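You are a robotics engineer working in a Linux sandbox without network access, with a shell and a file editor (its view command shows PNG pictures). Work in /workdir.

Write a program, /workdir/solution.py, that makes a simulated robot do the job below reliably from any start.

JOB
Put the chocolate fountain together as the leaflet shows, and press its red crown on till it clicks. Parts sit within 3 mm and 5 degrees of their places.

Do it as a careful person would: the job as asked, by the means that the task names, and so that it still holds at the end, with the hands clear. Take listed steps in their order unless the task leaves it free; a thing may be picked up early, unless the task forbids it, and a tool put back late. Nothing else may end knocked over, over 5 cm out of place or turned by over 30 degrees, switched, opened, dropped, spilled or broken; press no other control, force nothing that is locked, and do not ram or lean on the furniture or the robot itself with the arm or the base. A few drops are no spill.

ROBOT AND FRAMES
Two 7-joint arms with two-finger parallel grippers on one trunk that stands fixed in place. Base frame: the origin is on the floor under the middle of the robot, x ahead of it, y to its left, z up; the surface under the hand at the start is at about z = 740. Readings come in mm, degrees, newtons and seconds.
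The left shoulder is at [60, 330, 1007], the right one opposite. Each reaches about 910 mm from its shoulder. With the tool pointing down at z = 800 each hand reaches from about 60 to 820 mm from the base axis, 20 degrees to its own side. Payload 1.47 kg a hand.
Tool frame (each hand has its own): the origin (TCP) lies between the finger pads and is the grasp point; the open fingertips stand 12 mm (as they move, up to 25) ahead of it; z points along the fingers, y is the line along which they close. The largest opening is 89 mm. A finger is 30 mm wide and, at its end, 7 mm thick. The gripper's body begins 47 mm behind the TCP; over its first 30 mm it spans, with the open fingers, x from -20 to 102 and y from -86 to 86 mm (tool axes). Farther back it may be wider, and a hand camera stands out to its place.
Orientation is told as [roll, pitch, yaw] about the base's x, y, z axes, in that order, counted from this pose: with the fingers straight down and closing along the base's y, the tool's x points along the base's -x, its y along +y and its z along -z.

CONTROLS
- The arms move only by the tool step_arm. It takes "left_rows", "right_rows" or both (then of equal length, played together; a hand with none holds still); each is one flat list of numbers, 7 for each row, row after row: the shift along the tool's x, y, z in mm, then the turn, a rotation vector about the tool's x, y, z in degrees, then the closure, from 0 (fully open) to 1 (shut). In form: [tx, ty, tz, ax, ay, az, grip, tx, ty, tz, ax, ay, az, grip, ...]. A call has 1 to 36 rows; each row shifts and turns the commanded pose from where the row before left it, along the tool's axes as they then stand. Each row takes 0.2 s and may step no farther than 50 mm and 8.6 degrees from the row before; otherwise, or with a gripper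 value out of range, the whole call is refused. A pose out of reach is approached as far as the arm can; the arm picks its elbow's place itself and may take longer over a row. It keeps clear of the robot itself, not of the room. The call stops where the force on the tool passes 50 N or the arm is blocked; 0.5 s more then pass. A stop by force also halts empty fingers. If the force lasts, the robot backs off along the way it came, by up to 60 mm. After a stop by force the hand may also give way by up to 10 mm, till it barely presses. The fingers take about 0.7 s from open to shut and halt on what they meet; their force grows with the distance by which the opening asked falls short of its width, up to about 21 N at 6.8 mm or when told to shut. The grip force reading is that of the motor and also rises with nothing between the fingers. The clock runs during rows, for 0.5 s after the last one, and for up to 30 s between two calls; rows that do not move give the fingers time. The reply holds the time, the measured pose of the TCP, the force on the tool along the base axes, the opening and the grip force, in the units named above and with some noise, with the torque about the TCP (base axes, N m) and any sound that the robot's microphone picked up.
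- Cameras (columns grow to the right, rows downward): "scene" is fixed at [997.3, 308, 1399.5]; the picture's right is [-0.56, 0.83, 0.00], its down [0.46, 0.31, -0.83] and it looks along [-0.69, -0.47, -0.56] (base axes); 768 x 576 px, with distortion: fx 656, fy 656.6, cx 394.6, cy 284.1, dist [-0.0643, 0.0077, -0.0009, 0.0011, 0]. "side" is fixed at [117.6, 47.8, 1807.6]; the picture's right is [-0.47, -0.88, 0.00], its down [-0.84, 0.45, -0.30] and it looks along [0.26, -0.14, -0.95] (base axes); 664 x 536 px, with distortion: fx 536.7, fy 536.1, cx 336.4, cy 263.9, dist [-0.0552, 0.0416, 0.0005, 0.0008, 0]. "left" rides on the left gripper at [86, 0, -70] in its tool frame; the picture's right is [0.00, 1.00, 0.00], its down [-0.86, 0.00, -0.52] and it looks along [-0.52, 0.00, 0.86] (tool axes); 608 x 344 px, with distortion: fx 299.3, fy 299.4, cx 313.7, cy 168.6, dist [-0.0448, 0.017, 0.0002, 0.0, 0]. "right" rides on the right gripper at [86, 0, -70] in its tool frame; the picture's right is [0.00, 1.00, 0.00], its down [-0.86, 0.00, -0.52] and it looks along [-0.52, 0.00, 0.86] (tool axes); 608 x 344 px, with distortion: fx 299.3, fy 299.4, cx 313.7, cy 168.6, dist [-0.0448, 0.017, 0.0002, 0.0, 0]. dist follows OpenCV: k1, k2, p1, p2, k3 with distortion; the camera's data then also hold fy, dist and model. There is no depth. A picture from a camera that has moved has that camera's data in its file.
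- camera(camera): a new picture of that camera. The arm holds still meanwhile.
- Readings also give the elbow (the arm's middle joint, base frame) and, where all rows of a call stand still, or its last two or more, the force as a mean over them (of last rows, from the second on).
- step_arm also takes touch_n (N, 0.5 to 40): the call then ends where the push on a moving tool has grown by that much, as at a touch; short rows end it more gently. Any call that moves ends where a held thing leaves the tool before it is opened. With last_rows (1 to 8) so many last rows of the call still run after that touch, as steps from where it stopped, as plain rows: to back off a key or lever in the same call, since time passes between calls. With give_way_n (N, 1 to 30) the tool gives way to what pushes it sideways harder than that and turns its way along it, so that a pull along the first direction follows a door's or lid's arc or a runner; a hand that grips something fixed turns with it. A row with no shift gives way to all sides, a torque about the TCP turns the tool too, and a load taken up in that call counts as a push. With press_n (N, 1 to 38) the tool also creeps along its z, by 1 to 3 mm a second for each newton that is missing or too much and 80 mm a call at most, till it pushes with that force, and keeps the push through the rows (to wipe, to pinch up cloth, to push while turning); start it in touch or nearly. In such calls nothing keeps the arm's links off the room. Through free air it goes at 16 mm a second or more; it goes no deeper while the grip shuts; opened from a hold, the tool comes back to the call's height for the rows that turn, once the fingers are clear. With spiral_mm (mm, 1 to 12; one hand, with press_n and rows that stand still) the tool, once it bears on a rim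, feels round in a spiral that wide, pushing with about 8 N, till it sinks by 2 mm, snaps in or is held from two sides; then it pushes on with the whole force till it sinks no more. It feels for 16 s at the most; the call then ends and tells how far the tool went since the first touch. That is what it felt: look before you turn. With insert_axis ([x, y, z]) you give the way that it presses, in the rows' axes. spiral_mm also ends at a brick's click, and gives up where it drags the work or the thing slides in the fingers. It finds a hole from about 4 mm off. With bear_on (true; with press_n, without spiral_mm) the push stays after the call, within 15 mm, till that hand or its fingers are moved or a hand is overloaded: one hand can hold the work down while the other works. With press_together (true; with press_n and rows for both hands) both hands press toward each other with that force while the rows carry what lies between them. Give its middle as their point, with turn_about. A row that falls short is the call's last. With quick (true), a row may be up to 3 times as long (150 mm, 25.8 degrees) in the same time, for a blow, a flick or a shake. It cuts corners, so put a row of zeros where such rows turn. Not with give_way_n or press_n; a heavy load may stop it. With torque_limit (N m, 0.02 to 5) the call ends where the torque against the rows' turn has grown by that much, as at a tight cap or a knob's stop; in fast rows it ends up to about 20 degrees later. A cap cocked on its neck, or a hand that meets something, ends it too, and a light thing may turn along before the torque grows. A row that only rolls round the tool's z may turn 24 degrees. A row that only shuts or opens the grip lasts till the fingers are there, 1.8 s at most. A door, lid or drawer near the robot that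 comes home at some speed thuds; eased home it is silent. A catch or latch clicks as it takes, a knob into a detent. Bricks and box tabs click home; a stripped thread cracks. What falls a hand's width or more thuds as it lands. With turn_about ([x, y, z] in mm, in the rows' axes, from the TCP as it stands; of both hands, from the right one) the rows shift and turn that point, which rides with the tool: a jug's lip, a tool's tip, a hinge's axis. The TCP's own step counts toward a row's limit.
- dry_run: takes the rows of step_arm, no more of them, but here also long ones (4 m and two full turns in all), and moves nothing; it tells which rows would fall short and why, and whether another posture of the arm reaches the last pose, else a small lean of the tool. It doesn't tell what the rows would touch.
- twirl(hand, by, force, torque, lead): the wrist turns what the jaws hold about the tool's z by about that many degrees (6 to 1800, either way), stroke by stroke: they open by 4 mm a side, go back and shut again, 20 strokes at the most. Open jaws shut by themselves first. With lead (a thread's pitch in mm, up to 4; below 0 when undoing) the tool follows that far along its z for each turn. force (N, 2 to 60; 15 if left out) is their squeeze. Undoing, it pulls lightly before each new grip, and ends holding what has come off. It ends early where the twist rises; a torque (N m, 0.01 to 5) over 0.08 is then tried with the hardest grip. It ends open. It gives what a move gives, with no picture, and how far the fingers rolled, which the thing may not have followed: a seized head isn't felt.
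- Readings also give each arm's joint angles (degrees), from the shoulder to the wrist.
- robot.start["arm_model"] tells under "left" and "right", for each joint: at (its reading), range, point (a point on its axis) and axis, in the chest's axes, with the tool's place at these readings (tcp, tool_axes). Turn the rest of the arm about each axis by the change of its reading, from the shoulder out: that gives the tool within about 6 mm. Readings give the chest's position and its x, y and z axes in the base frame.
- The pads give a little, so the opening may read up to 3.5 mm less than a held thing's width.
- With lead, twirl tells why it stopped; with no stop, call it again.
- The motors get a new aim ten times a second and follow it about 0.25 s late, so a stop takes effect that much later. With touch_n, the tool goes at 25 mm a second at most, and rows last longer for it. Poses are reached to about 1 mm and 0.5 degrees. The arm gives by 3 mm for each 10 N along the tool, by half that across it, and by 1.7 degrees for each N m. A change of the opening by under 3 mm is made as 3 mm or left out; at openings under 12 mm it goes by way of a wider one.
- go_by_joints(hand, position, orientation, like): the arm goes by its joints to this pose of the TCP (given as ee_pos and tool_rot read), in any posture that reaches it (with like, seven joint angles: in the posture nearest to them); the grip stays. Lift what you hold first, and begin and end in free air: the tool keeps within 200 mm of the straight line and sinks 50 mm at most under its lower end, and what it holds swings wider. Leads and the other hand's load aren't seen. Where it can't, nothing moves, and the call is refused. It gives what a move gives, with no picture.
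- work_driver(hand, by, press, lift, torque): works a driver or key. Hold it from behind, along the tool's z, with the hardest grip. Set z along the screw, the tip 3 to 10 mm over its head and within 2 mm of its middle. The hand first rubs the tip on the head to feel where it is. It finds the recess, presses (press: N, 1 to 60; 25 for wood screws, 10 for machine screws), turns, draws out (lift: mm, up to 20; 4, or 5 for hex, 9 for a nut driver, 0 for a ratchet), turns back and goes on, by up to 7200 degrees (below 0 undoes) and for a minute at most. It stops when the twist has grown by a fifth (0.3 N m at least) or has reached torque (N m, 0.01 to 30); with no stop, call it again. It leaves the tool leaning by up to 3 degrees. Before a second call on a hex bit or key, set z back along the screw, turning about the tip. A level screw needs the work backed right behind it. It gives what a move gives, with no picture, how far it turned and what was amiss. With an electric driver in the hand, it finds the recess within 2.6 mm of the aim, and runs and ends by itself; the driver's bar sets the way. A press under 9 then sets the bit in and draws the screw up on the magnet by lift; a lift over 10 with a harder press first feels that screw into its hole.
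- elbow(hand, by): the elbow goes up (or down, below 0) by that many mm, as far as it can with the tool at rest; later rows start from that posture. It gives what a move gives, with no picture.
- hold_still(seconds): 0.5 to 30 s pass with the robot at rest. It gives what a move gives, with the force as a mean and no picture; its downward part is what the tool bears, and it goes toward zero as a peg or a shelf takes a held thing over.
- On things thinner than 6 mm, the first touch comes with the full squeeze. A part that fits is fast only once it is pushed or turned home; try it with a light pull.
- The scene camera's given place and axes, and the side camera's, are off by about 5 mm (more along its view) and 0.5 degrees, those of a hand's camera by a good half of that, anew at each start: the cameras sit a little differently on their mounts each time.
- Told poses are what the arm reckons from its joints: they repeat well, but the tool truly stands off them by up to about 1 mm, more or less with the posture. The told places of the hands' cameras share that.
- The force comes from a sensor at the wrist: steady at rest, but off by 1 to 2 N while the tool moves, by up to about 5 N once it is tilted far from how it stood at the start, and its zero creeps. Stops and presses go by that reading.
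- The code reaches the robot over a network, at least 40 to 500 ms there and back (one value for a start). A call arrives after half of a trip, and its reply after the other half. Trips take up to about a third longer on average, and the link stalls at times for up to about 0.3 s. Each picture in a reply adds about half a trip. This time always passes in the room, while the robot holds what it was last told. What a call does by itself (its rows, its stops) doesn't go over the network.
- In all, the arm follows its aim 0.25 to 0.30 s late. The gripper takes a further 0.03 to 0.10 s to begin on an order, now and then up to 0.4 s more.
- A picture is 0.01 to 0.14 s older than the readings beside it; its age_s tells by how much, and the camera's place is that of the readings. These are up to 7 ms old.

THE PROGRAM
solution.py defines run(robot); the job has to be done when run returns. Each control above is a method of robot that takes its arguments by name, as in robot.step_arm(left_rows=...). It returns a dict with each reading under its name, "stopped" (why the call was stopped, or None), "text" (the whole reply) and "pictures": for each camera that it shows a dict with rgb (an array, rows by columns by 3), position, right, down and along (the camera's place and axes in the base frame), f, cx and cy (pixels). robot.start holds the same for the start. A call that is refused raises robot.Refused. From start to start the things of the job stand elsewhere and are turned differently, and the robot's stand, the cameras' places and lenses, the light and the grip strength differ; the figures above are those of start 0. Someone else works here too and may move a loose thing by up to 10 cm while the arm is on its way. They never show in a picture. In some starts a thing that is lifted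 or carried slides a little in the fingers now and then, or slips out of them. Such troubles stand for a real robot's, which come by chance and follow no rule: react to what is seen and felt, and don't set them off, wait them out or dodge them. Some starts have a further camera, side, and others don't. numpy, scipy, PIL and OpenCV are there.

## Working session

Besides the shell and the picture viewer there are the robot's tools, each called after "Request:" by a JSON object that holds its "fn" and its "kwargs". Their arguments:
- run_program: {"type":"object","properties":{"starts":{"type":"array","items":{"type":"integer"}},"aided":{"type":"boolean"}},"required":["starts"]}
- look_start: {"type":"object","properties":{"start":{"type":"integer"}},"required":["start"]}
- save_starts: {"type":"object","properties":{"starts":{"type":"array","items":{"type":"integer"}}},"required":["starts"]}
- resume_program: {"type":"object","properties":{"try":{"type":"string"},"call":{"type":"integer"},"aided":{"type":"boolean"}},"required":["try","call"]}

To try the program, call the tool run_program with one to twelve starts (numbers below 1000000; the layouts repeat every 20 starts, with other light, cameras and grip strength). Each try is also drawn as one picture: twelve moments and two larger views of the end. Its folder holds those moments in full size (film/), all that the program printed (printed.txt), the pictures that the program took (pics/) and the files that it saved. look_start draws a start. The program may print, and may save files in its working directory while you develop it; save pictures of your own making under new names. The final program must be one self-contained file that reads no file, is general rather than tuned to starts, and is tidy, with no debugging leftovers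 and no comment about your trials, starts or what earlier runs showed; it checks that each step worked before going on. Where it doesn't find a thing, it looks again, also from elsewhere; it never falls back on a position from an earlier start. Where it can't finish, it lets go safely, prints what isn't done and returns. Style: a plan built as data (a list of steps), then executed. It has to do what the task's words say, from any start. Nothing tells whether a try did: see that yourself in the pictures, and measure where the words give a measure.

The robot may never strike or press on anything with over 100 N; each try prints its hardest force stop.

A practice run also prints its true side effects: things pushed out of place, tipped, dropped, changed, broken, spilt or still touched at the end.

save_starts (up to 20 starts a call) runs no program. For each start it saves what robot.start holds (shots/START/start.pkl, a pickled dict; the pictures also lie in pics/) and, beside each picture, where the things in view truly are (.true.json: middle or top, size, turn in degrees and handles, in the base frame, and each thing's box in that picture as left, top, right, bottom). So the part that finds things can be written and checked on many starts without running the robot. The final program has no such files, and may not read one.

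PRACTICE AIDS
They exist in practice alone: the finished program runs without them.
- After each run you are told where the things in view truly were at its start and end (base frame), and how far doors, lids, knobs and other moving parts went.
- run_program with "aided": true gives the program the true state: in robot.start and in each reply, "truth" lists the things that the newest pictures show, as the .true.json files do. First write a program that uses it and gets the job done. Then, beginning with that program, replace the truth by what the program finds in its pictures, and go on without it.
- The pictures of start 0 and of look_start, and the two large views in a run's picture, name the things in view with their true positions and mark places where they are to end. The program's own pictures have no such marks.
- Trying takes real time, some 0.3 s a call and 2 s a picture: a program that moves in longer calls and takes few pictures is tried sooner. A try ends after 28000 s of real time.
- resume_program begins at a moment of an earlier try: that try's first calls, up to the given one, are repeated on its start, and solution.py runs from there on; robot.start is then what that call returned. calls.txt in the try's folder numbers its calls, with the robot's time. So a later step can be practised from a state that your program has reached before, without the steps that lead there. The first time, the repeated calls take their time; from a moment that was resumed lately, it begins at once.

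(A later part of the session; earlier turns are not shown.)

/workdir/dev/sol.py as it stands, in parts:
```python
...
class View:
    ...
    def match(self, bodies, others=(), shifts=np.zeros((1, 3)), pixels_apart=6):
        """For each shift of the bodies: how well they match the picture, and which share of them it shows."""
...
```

View /tmp/o.png

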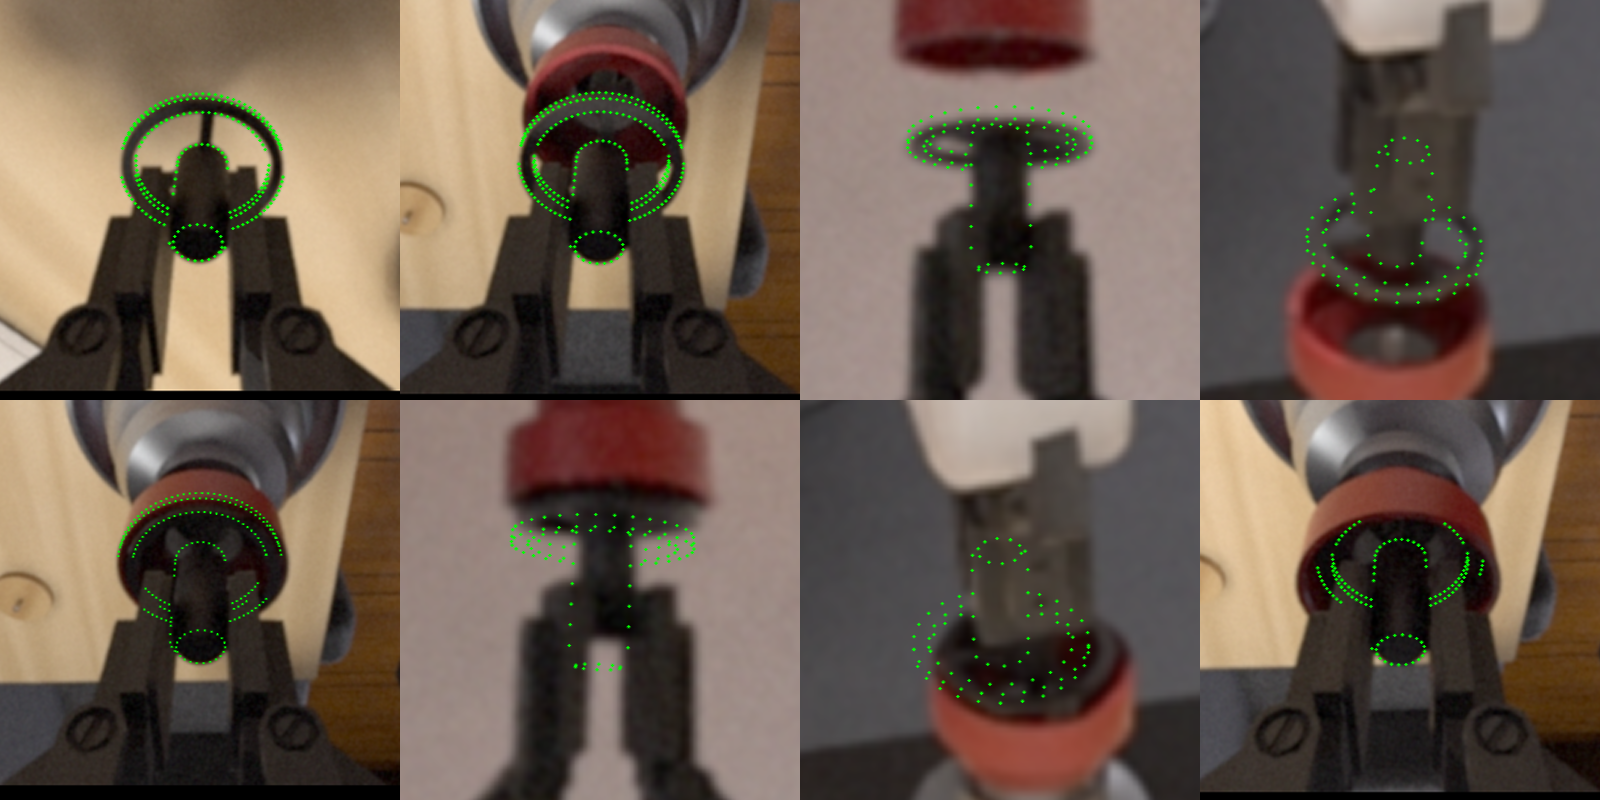

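```bash
cd /workdir; cat runs/017_start*/notes.txt | grep ' load ' | sed -E 's/^[0-9]+ [0-9]+s load //' | sort -s -k1,1 | awk '{printf "%s\n",$0}' | sed -E 's/ tier//; s/\[[^]]*\] //' | awk '{k=$1; $1=""; s[k]=s[k] " |" $0} END{for(k in s) print k ":" s[k]}' | sed 's/ err//g; s/ tilt / t/g'; cat > dev/chk.py <<'E'
import re,glob,sys,numpy as np,collections
S=collections.defaultdict(list)
for f in sum([glob.glob(f'/workdir/runs/{p}*/notes.txt') for p in sys.argv[1:]],[]):
    for l in open(f):
        m=re.match(r'\d+ \d+s (check|confirm|again|survey) ([a-z ]+) \[.*?\] (-?[\d.]+).* err \[(\S+) (\S+)\]',l)
        if m: S[m[1],m[2],np.hypot(float(m[4]),float(m[5]))<14].append(float(m[3]))
for k in sorted(S): print(k,len(S[k]),np.round(np.sort(S[k])[:4] if k[2] else np.sort(S[k])[-4:],2),round(np.median(S[k]),2))
E
python dev/chk.py 016 017 | grep -v survey
```

```text
crown: | 0.63 0.87 [-0.39 -1.3 1.7] t1 | 0.65 0.51 [-0.04 -0.06 1.6] t0 | 0.60 0.16 [-0.20 -0.50 0.62] t1 | 0.61 0.62 [0.27 -1.3 0.89] t1 | 0.61 0.28 [-1.3 -1.4 1.1] t0 | 0.58 0.99 [0.15 -1.2 1.1] t0 | 0.53 0.53 [0.56 -1.4 1.4] t1 | 0.57 0.78 [0.04 -1.7 2.0] t0 | 0.62 0.60 [-0.54 -1.1 1.6] t1 | 0.63 0.50 [0.44 -0.60 1.0] t0 | 0.57 0.36 [-0.06 -0.61 0.62] t1 | 0.27 15.1 [-1.4 0.49 -2.6] t19
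small: | 0.66 0.40 [0.06 -0.25 0.01] t0 | 0.68 0.14 [0.02 0.55 -0.39] t0 | 0.59 0.11 [-0.61 0.46 0.01] t0 | 0.57 0.44 [-0.94 -1.2 0.47] t0 | 0.62 0.52 [-0.65 -1.1 0.11] t0 | 0.49 0.97 [0.23 -1.2 0.55] t1 | 0.48 0.36 [-0.65 0.59 0.28] t0 | 0.67 0.19 [-0.05 -0.32 0.58] t0 | 0.60 0.14 [-0.30 -0.64 0.23] t0
guide: | 0.64 1.43 [0.94 0.41 -0.47] t0 | 0.55 3.33 [0.41 1.5 -1.5] t1 | 0.37 15.0 [2.3 7.5 -6.8] t4 | 0.60 2.52 [-0.56 -1.9 0.89] t0 | 0.44 5.96 [-0.17 -0.47 -1.3] t2 | 0.41 1.89 [-0.21 -8.1 5.0] t2 | 0.40 4.26 [-0.39 0.72 6.9] t0 | 0.29 0.69 [0.92 0.95 -1.0] t2 | 0.64 1.69 [1.2 0.63 -0.96] t0 | 0.49 3.37 [-0.64 2.1 -1.9] t2 | 0.34 10.4 [1.3 7.9 -6.8] t5
basin: | 0.59 0.02 [0.24 0.15 0.74] t0 | 0.61 0.16 [-0.31 0.31 0.63] t0 | 0.62 0.10 [0.12 -0.17 -0.31] t0 | 0.61 0.03 [0.69 -0.36 -0.07] t0 | 0.65 0.09 [-0.36 -0.92 0.35] t0 | 0.64 0.13 [-0.04 -0.44 0.14] t0 | 0.60 0.12 [0.60 -0.59 0.35] t0 | 0.62 0.34 [0.29 -0.81 -0.64] t0 | 0.64 0.07 [0.41 0.10 -0.22] t0
auger: | 0.43 0.16 [0.25 -0.65 0.77] t0 | 0.43 0.18 [0.69 0.34 1.2] t0 | 0.46 0.46 [-0.38 -0.62 -0.02] t0 | 0.54 0.29 [0.03 -1.2 -0.03] t0 | 0.45 0.26 [-0.89 -0.77 -0.91] t0 | 0.43 0.20 [0.05 -0.93 1.2] t0 | 0.52 0.14 [-0.06 0.15 -0.10] t0 | 0.54 0.21 [0.09 -0.22 -0.40] t0 | 0.52 0.37 [-0.19 -0.23 -0.19] t0
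large: | 0.62 0.42 [-0.62 -0.08 0.44] t0 | 0.71 0.21 [-0.21 1.2 -0.58] t0 | 0.52 0.74 [-0.26 -0.25 -0.19] t1 | 0.45 0.86 [-0.40 -0.19 0.51] t1 | 0.47 0.43 [0.89 -1.5 0.87] t0 | 0.56 0.46 [0.19 -1.8 0.69] t0 | 0.52 0.17 [0.35 -1.4 1.4] t0 | 0.55 0.42 [0.06 -0.83 0.05] t0 | 0.59 0.11 [-0.10 -0.24 0.27] t0 | 0.56 0.27 [-0.86 -0.29 0.06] t0
middle: | 0.65 0.43 [0.09 -0.22 0.89] t0 | 0.71 0.28 [-0.24 0.05 0.10] t0 | 0.56 0.48 [0.25 0.50 0.03] t0 | 0.60 0.66 [-0.32 -0.47 0.47] t0 | 0.58 0.32 [0.24 -1.0 1.00] t0 | 0.48 1.36 [0.37 -1.2 0.86] t1 | 0.49 5.02 [0.55 -0.75 0.56] t5 | 0.62 0.41 [-0.71 0.01 0.25] t0 | 0.68 0.04 [0.10 -0.32 0.11] t0 | 0.53 0.48 [-0.12 -0.07 0.05] t0
tower: | 0.70 0.35 [0.24 -0.39 -0.12] t0 | 0.64 0.62 [-0.34 -0.01 0.27] t1 | 0.69 0.21 [0.35 -0.04 0.16] t0 | 0.62 0.16 [0.38 -0.24 -0.45] t0 | 0.61 0.15 [0.13 -0.07 0.25] t0 | 0.59 0.06 [0.57 -0.45 0.26] t0 | 0.67 0.10 [-0.68 -0.29 0.49] t0 | 0.67 0.82 [0.20 0.16 0.41] t1 | 0.68 0.22 [-0.93 0.11 -0.42] t0 | 0.61 0.14 [0.05 -0.46 0.00] t0
('again', 'base', np.True_) 2 [0.52 0.62] 0.57
('again', 'large tier', np.False_) 104 [0.32 0.33 0.34 0.35] 0.1
('again', 'small tier', np.True_) 1 [0.52] 0.52
('check', 'auger', np.True_) 22 [0.24 0.26 0.27 0.28] 0.42
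('check', 'base', np.False_) 2 [0.01 0.02] 0.02
('check', 'base', np.True_) 23 [0.49 0.5  0.51 0.51] 0.56
('check', 'basin', np.True_) 24 [0.32 0.36 0.4  0.44] 0.52
('check', 'crown', np.True_) 25 [0.34 0.41 0.42 0.43] 0.52
('check', 'guide', np.True_) 29 [0.28 0.29 0.34 0.34] 0.46
('check', 'large tier', np.True_) 42 [0.3  0.3  0.42 0.44] 0.57
('check', 'middle tier', np.True_) 16 [0.33 0.33 0.39 0.42] 0.56
('check', 'small tier', np.True_) 26 [0.38 0.43 0.44 0.44] 0.55
('check', 'tower', np.True_) 33 [0.24 0.24 0.33 0.34] 0.46
('confirm', 'auger', np.True_) 18 [0.39 0.4  0.43 0.44] 0.5
('confirm', 'base', np.True_) 23 [0.49 0.49 0.49 0.5 ] 0.58
('confirm', 'basin', np.True_) 18 [0.38 0.42 0.46 0.52] 0.62
('confirm', 'crown', np.True_) 9 [0.57 0.57 0.61 0.61] 0.66
('confirm', 'guide', np.True_) 9 [0.5  0.5  0.53 0.53] 0.54
('confirm', 'large tier', np.False_) 5 [0.07 0.08 0.08 0.12] 0.08
('confirm', 'large tier', np.True_) 44 [0.09 0.25 0.33 0.36] 0.6
('confirm', 'middle tier', np.True_) 9 [0.65 0.65 0.68 0.68] 0.71
('confirm', 'small tier', np.False_) 1 [0.] 0.0
('confirm', 'small tier', np.True_) 11 [0.62 0.65 0.66 0.67] 0.68
('confirm', 'tower', np.True_) 21 [0.38 0.44 0.49 0.51] 0.58
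```

```bash
cd /workdir; ls; wc -l src/*.py dev/*.py; cat src/a_head.py src/b_geom.py src/c_shapes.py src/d_parts.py
```

```text
dev
pics
runs
shots
solution.py
src
start0
tools_common.py
    18 src/a_head.py
    97 src/b_geom.py
   101 src/c_shapes.py
    82 src/d_parts.py
   230 src/e_vision.py
   236 src/f_arms.py
    45 src/g_plan.py
   106 src/h_motion.py
   175 src/i_sight.py
   255 src/j_work.py
    28 dev/armov.py
    68 dev/bundle.py
     7 dev/chk.py
    60 dev/dbg.py
    12 dev/e1.py
    17 dev/e2.py
    26 dev/e3.py
    33 dev/e4.py
    25 dev/e5.py
    18 dev/e6.py
    37 dev/e7.py
    15 dev/e8.py
     2 dev/ed.py
    21 dev/kin0.py
    48 dev/lib0.py
     6 dev/mkr.py
    11 dev/mont.py
    18 dev/rect.py
    23 dev/runlog.py
    23 dev/s1.py
    11 dev/s2.py
    87 dev/shapes.py
  1345 dev/sol.py
    14 dev/t2.py
    12 dev/t3.py
    20 dev/t_cam.py
    37 dev/t_reach.py
     9 dev/t_seek.py
    49 dev/vis.py
    11 dev/x1.py
  3438 total
"""Puts the chocolate fountain together and presses its crown on.

Every part is a solid of revolution, found by fitting its outline to the edges in the hand cameras' pictures.
The arms' postures and ways are planned against a model of the table, the wall, the leaflet and the parts.
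Lengths are in mm, forces in N, angles in degrees unless a name says otherwise.
"""
import re
from contextlib import contextmanager, suppress
from dataclasses import dataclass
from itertools import product

import cv2
import numpy as np
from scipy import ndimage
from scipy.sparse.csgraph import dijkstra
from scipy.spatial.distance import cdist
from scipy.spatial.transform import Rotation

# ---------------------------------------------------------------------------------------------------- geometry

HANDS = ("left", "right")
TABLE_Z = 740.0
UP = np.array([0.0, 0.0, 1.0])
TOOL_DOWN = np.diag([-1.0, 1.0, -1.0])


def other_hand(hand):
    return HANDS[1 - HANDS.index(hand)]


def turn(vector):
    """The rotation matrix of a rotation vector in degrees."""
    return Rotation.from_rotvec(vector, degrees=True).as_matrix()


def turn_vector(matrix):
    return Rotation.from_matrix(matrix).as_rotvec(degrees=True)


def about_vertical(angles):
    return turn(np.multiply.outer(angles, UP))


def aligning(axis, wanted):
    """The smallest rotation that takes the one unit vector to the other."""
    normal = np.cross(axis, wanted)
    angle = np.arctan2(length(normal), np.sum(axis * wanted, -1))
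    return turn(unit(normal) * np.degrees(angle)[..., None])


def length(vectors):
    return np.sqrt(np.sum(np.square(vectors), -1))


def unit(vectors):
    return vectors / np.maximum(length(vectors), 1e-9)[..., None]


def grid(*ranges):
    return np.stack(np.meshgrid(*ranges, indexing="ij"), -1).reshape(-1, len(ranges)).astype(float)


def span(reach, step):
    return np.arange(-int(reach / step), int(reach / step) + 1) * step


def ramp(value, low, high):
    return np.clip((value - low) / (high - low), 0, 1).astype(np.float32)


def box_distance(points, low, high):
    beyond = np.maximum(np.subtract(low, points), np.subtract(points, high))
    return length(np.maximum(beyond, 0)) + np.minimum(beyond.max(-1), 0)


@dataclass
class Pose:
    """A place and its axes, or an array of them."""
    p: np.ndarray
    R: np.ndarray

    def __matmul__(self, other):
        return Pose(self.p + (self.R @ other.p[..., None])[..., 0], self.R @ other.R)

    def __getitem__(self, index):
        return Pose(self.p[index], self.R[index])

    def inverse(self):
        return Pose(-self.R.T @ self.p, self.R.T)

    def shifted(self, by):
        return Pose(self.p + by, self.R)

    def outward(self, points):
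        return points @ np.swapaxes(self.R, -1, -2) + (self.p if self.p.ndim == 1 else self.p[..., None, :])

    def inward(self, points):
        return (points - self.p) @ self.R

    @property
    def axis(self):
        return self.R[..., 2]

    @property
    def lean(self):
        return np.degrees(np.arccos(np.clip(self.R[..., 2, 2], -1, 1)))


def upright(x, y, z=TABLE_Z):
    return Pose(np.array([x, y, z], float), np.eye(3))


ORIGIN = upright(0, 0, 0)


# ------------------------------------------------------------------------------------------------------- parts

def ring(radius, height, angles):
    return np.stack(np.broadcast_arrays(radius * np.cos(angles), radius * np.sin(angles), height), -1)


class Shape:
    """A solid of revolution. Each loop runs anticlockwise in (radius, height); a third number marks a crease.

    bulk: cylinders (radius, bottom, top) that enclose it. helix: (radius, bottom, top, pitch) of a screw flight.
    mirror: the height up to which it mirrors the table, so that its colour tells nothing.
    """

    def __init__(self, colour, loops, bulk, helix=None, mirror=0):
        self.colour, self.bulk, self.helix, self.mirror = colour, np.array(bulk, float), helix, mirror
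        corners = [np.array([corner[:2] for corner in loop], float) for loop in loops]
        self.crease = np.array([len(corner) > 2 for loop in loops for corner in loop])
        self.start = np.vstack(corners)
        self.run = np.vstack([np.roll(c, -1, 0) - c for c in corners])
        self.normal = unit(self.run[:, ::-1] * [1, -1])
        self.normal_before = unit(np.vstack([c - np.roll(c, 1, 0) for c in corners])[:, ::-1] * [1, -1])
        self.radius, self.height = self.bulk[:, 0].max(), self.bulk[:, 2].max()
        self.reach = np.hypot(self.radius, self.height / 2)

    def edges(self, eye, spacing):
        """Points and tangents of the creases and contours seen from the eye, and probes just off the surface."""
        found = []
        distance, bearing = np.hypot(eye[0], eye[1]) + 1e-6, np.arctan2(eye[1], eye[0])
        for (r, z), run, normal, before, crease in zip(self.start, self.run, self.normal, self.normal_before,
                                                       self.crease):
            if r > 1:
                angles = np.linspace(0, 2 * np.pi, int(np.clip(2 * np.pi * r / spacing, 10, 100)), endpoint=False)
                sight = np.stack([distance * np.cos(angles - bearing) - r, np.full_like(angles, eye[2] - z)], -1)
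                facing, faced = sight @ normal > 0, sight @ before > 0
                angles = angles[(facing | faced) if crease else (facing != faced)]
                off = 0.4 * unit(normal + before)
                found.append((ring(r, z, angles), ring(1, 0, angles + np.pi / 2), ring(r + off[0], z + off[1], angles)))
            size = np.hypot(*run)
            if normal[0] > 0.1 and size > 3:
                cosine = (normal[0] * r + normal[1] * (z - eye[2])) / (normal[0] * distance)
                if abs(cosine) < 0.95:
                    foreshortened = size * distance / np.hypot(distance, eye[2] - z)
                    count = int(np.clip(foreshortened / spacing, 1, 30))
                    share, sign = grid((np.arange(count) + 0.5) / count, [-1, 1]).T
                    angles, rs, zs = bearing + sign * np.arccos(cosine), r + share * run[0], z + share * run[1]
                    found.append((ring(rs, zs, angles), ring(*run / size, angles),
                                  ring(rs + 0.4 * normal[0], zs + 0.4 * normal[1], angles)))
        if self.helix:
            radius, bottom, top, pitch = self.helix
            found = [[column[np.abs(2 * line[0][:, 2] - top - bottom) > top - bottom] for column in line]
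                     for line in found]
            angles = np.arange(0, 2 * np.pi * (top - bottom) / pitch, max(spacing / radius, 0.3))
            angles = angles[np.cos(angles - bearing) > -0.3]
            points = ring(radius, bottom + angles * pitch / (2 * np.pi), angles)
            found.append((points, unit(ring(radius, pitch / (2 * np.pi), angles + np.pi / 2)), points))
        return [np.vstack(column) for column in zip(*found)]

    def skin(self, eye):
        """Points spread over the surface that faces the eye."""
        area = np.cumsum(length(self.run) * (self.start[:, 0] + self.run[:, 0] / 2))
        count = np.arange(160)
        side = np.searchsorted(area, (count + 0.5) / 160 * area[-1])
        r, z = (self.start[side] + self.run[side] * (0.2 + 0.6 * (count * 0.755 % 1))[:, None]
                + 0.4 * self.normal[side]).T
        points = ring(r, z, count * 2.4)
        facing = np.sum(ring(*self.normal[side].T, count * 2.4) * unit(eye - points), 1) > 0.15
        return points[facing & (z >= self.mirror)]

    def hides(self, points, eye):
        """Which of the points lie behind this solid."""
        sight = eye - points
        rise = np.where(np.abs(self.run[:, 1]) < 0.05, 0.05, self.run[:, 1])
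        slope = self.run[:, 0] / rise
        r0, dr = self.start[:, 0] + slope * (points[:, 2:] - self.start[:, 1]), slope * sight[:, 2:]
        a = np.sum(sight[:, :2] ** 2, 1)[:, None] - dr ** 2
        b = np.sum(sight[:, :2] * points[:, :2], 1)[:, None] - r0 * dr
        c = np.sum(points[:, :2] ** 2, 1)[:, None] - r0 ** 2
        hidden = np.zeros(len(points), bool)
        with np.errstate(invalid="ignore", divide="ignore"):
            root = np.sqrt(b * b - a * c)
            for t in ((-b - root) / a, (-b + root) / a):
                share = (points[:, 2:] + t * sight[:, 2:] - self.start[:, 1]) / rise
                hidden |= np.any((t > 0) & (t < 1) & (share >= 0) & (share <= 1), 1)
        return hidden

    def distance(self, points):
        """Distance from the enclosing cylinders, below zero inside."""
        r, z = np.hypot(points[..., 0], points[..., 1])[..., None], points[..., 2:]
        side, end = r - self.bulk[:, 0], np.maximum(self.bulk[:, 1] - z, z - self.bulk[:, 2])
        outside = np.hypot(np.maximum(side, 0), np.maximum(end, 0))
        return np.min(outside + np.minimum(np.maximum(side, end), 0), -1)

    def balls(self):
        """Balls (x, y, z, radius) that roughly enclose it."""
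        size = min(self.radius, self.height / 2)
        centres = np.outer(np.linspace(size, self.height - size, int(self.height / size)), UP)
        if self.radius > size:
            around = np.linspace(0, 2 * np.pi, int(4 * self.radius / size), endpoint=False)
            centres = np.vstack([centres[:1], ring(self.radius - size, size, around)])
        return np.column_stack([centres, np.full(len(centres), size + 3)])


class Board:
    """The leaflet on its stand, which leans back from a front edge on the table; used like a Shape."""

    colour, radius, height, reach = "grey", 232.0, 265.0, 267.0
    foot, rise, across = np.array([-96.5, 0, 0]), np.array([152.5, 0, 265]), np.array([0, 210.0, 0])
    normal = unit(np.cross(rise, across))

    def spots(self, shares):
        return self.foot + np.outer(shares[:, 0], self.rise) + np.outer(shares[:, 1], self.across)

    def edges(self, eye, spacing):
        ends, sides = grid([0, 1], np.linspace(-1, 1, 40)), grid(np.linspace(0, 1, 30), [-1, 1])
        points = self.spots(np.vstack([ends, sides]))
        tangents = unit(np.repeat([self.across, self.rise], [len(ends), len(sides)], 0))
        return points, tangents, points + unit(eye - points)

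    def skin(self, eye):
        points = self.spots(grid(np.linspace(0.03, 0.97, 9), np.linspace(-0.97, 0.97, 12)))
        return points + unit(eye - points)

    def hides(self, points, eye):
        sight = eye - points
        t = (self.foot - points) @ self.normal / (sight @ self.normal + 1e-9)
        met = points + t[:, None] * sight
        return (t > 0) & (t < 1) & (np.abs(met[:, 1]) < self.across[1]) & (met[:, 2] > 0) & (met[:, 2] < self.height)

    def distance(self, points):
        corner = self.across - self.foot
        return np.maximum((points - self.foot) @ self.normal, box_distance(points, -corner, corner + self.height * UP))


C = "crease"
SHAPES = {
    "leaflet": Board(),
    "base": Shape("red", [[(0, 0), (75.6, 0, C), (76, 13.4), (73.7, 13.5, C), (69.6, 38.8), (61.6, 61.5, C),
                           (8.4, 62, C), (8.2, 82.3), (7, 84, C), (2.8, 84), (2.8, 97), (2, 98.5), (0, 98.5)]],
                  [(88, 0, 42), (69, 42, 63), (8.4, 63, 85), (3, 85, 99)]),
    "basin": Shape("grey", [[(10.5, 0), (58, 0), (69.6, 7.5), (78.5, 16.7), (81.6, 27.4), (83, 35.6, C), (78.8, 37, C),
                             (78.2, 26.5), (73, 14), (57, 3.7), (12.4, 3.7, C), (12.3, 18), (10.3, 21, C), (9.1, 21, C),
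                             (9.1, 1.3)]],
                   [(74, 0, 10), (84, 10, 37)]),
    "auger": Shape("any", [[(3.5, 0), (11.8, 0, C), (11.8, 4.4), (7.5, 16), (4.8, 16), (4.8, 136.5, C), (2.9, 136.5),
                            (2.9, 152), (1.5, 154), (0, 154), (0, 14), (3.5, 14)]],
                   [(12, 0, 139), (3, 139, 154)], helix=(11.7, 12, 135, 17.5)),
    "tower": Shape("grey", [[(14, 0), (25.7, 0, C), (25.6, 61.7, C), (22.7, 61.5, C), (22.6, 94, C), (19.8, 94, C),
                             (19.6, 126.2, C), (16.9, 126.2, C), (16.6, 160, C), (13.1, 160, C), (13.1, 1)]],
                   [(26, 0, 62), (23, 62, 94), (20, 94, 127), (17, 127, 160)], mirror=110),
    "large tier": Shape("grey", [[(59.7, 0, C), (56.8, 6.6), (46.9, 16), (27.8, 22, C), (27.9, 34, C), (23.3, 34, C),
                                  (23.4, 20.2, C), (43, 14), (53, 6), (56, 0)]],
                        [(60, 0, 12), (48, 12, 21), (28, 21, 34)]),
    "middle tier": Shape("grey", [[(49.7, 0, C), (45.7, 7.2), (40.2, 13.3), (24.7, 18.7, C), (24.8, 31, C),
                                   (20.3, 31, C), (20.5, 17.1, C), (35, 12), (43, 6), (46, 0)]],
                         [(50, 0, 11), (42, 11, 18), (25, 18, 31)]),
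    "small tier": Shape("grey", [[(39.8, 0, C), (34, 11.1, C), (21.9, 16.1, C), (21.9, 28, C), (17.3, 28, C),
                                  (17.5, 14.1, C), (31, 8), (36, 0)]],
                        [(40, 0, 12), (22, 12, 28)]),
    "crown": Shape("red", [[(18, 0), (19.6, 0, C), (19.8, 9.9, C), (27.4, 12.7, C), (27.4, 29.7, C), (25.4, 30, C),
                            (24.9, 16, C), (13.1, 16, C), (13.1, 12), (17.2, 12), (17.2, 1)]],
                   [(20, 0, 10), (28, 10, 30)]),
    "guide": Shape("grey", [[(20, 0, C), (24, 0, C), (24.1, 3, C), (19.8, 3, C)],
                            [(4, 0), (7.5, 0), (7.5, 30.3), (5.9, 32.6, C), (0, 32.6), (0, 20), (4, 20)]],
                   [(24, 0, 4), (8, 4, 33)]),
    "peg": Shape("any", [[(0, 0), (31.8, 0, C), (31.8, 9, C), (0, 9)]], [(32, 0, 10), (3, 10, 24)]),
}


class Body:
    """A thing and where it is; the pose's origin is the middle of its bottom."""

    def __init__(self, name, pose):
        self.name, self.shape, self.pose = name, SHAPES[name], pose

    @property
    def middle(self):
        return self.pose.p + self.pose.axis * self.shape.height / 2

    @property
    def top(self):
        return self.pose.p + self.pose.axis * self.shape.height
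```

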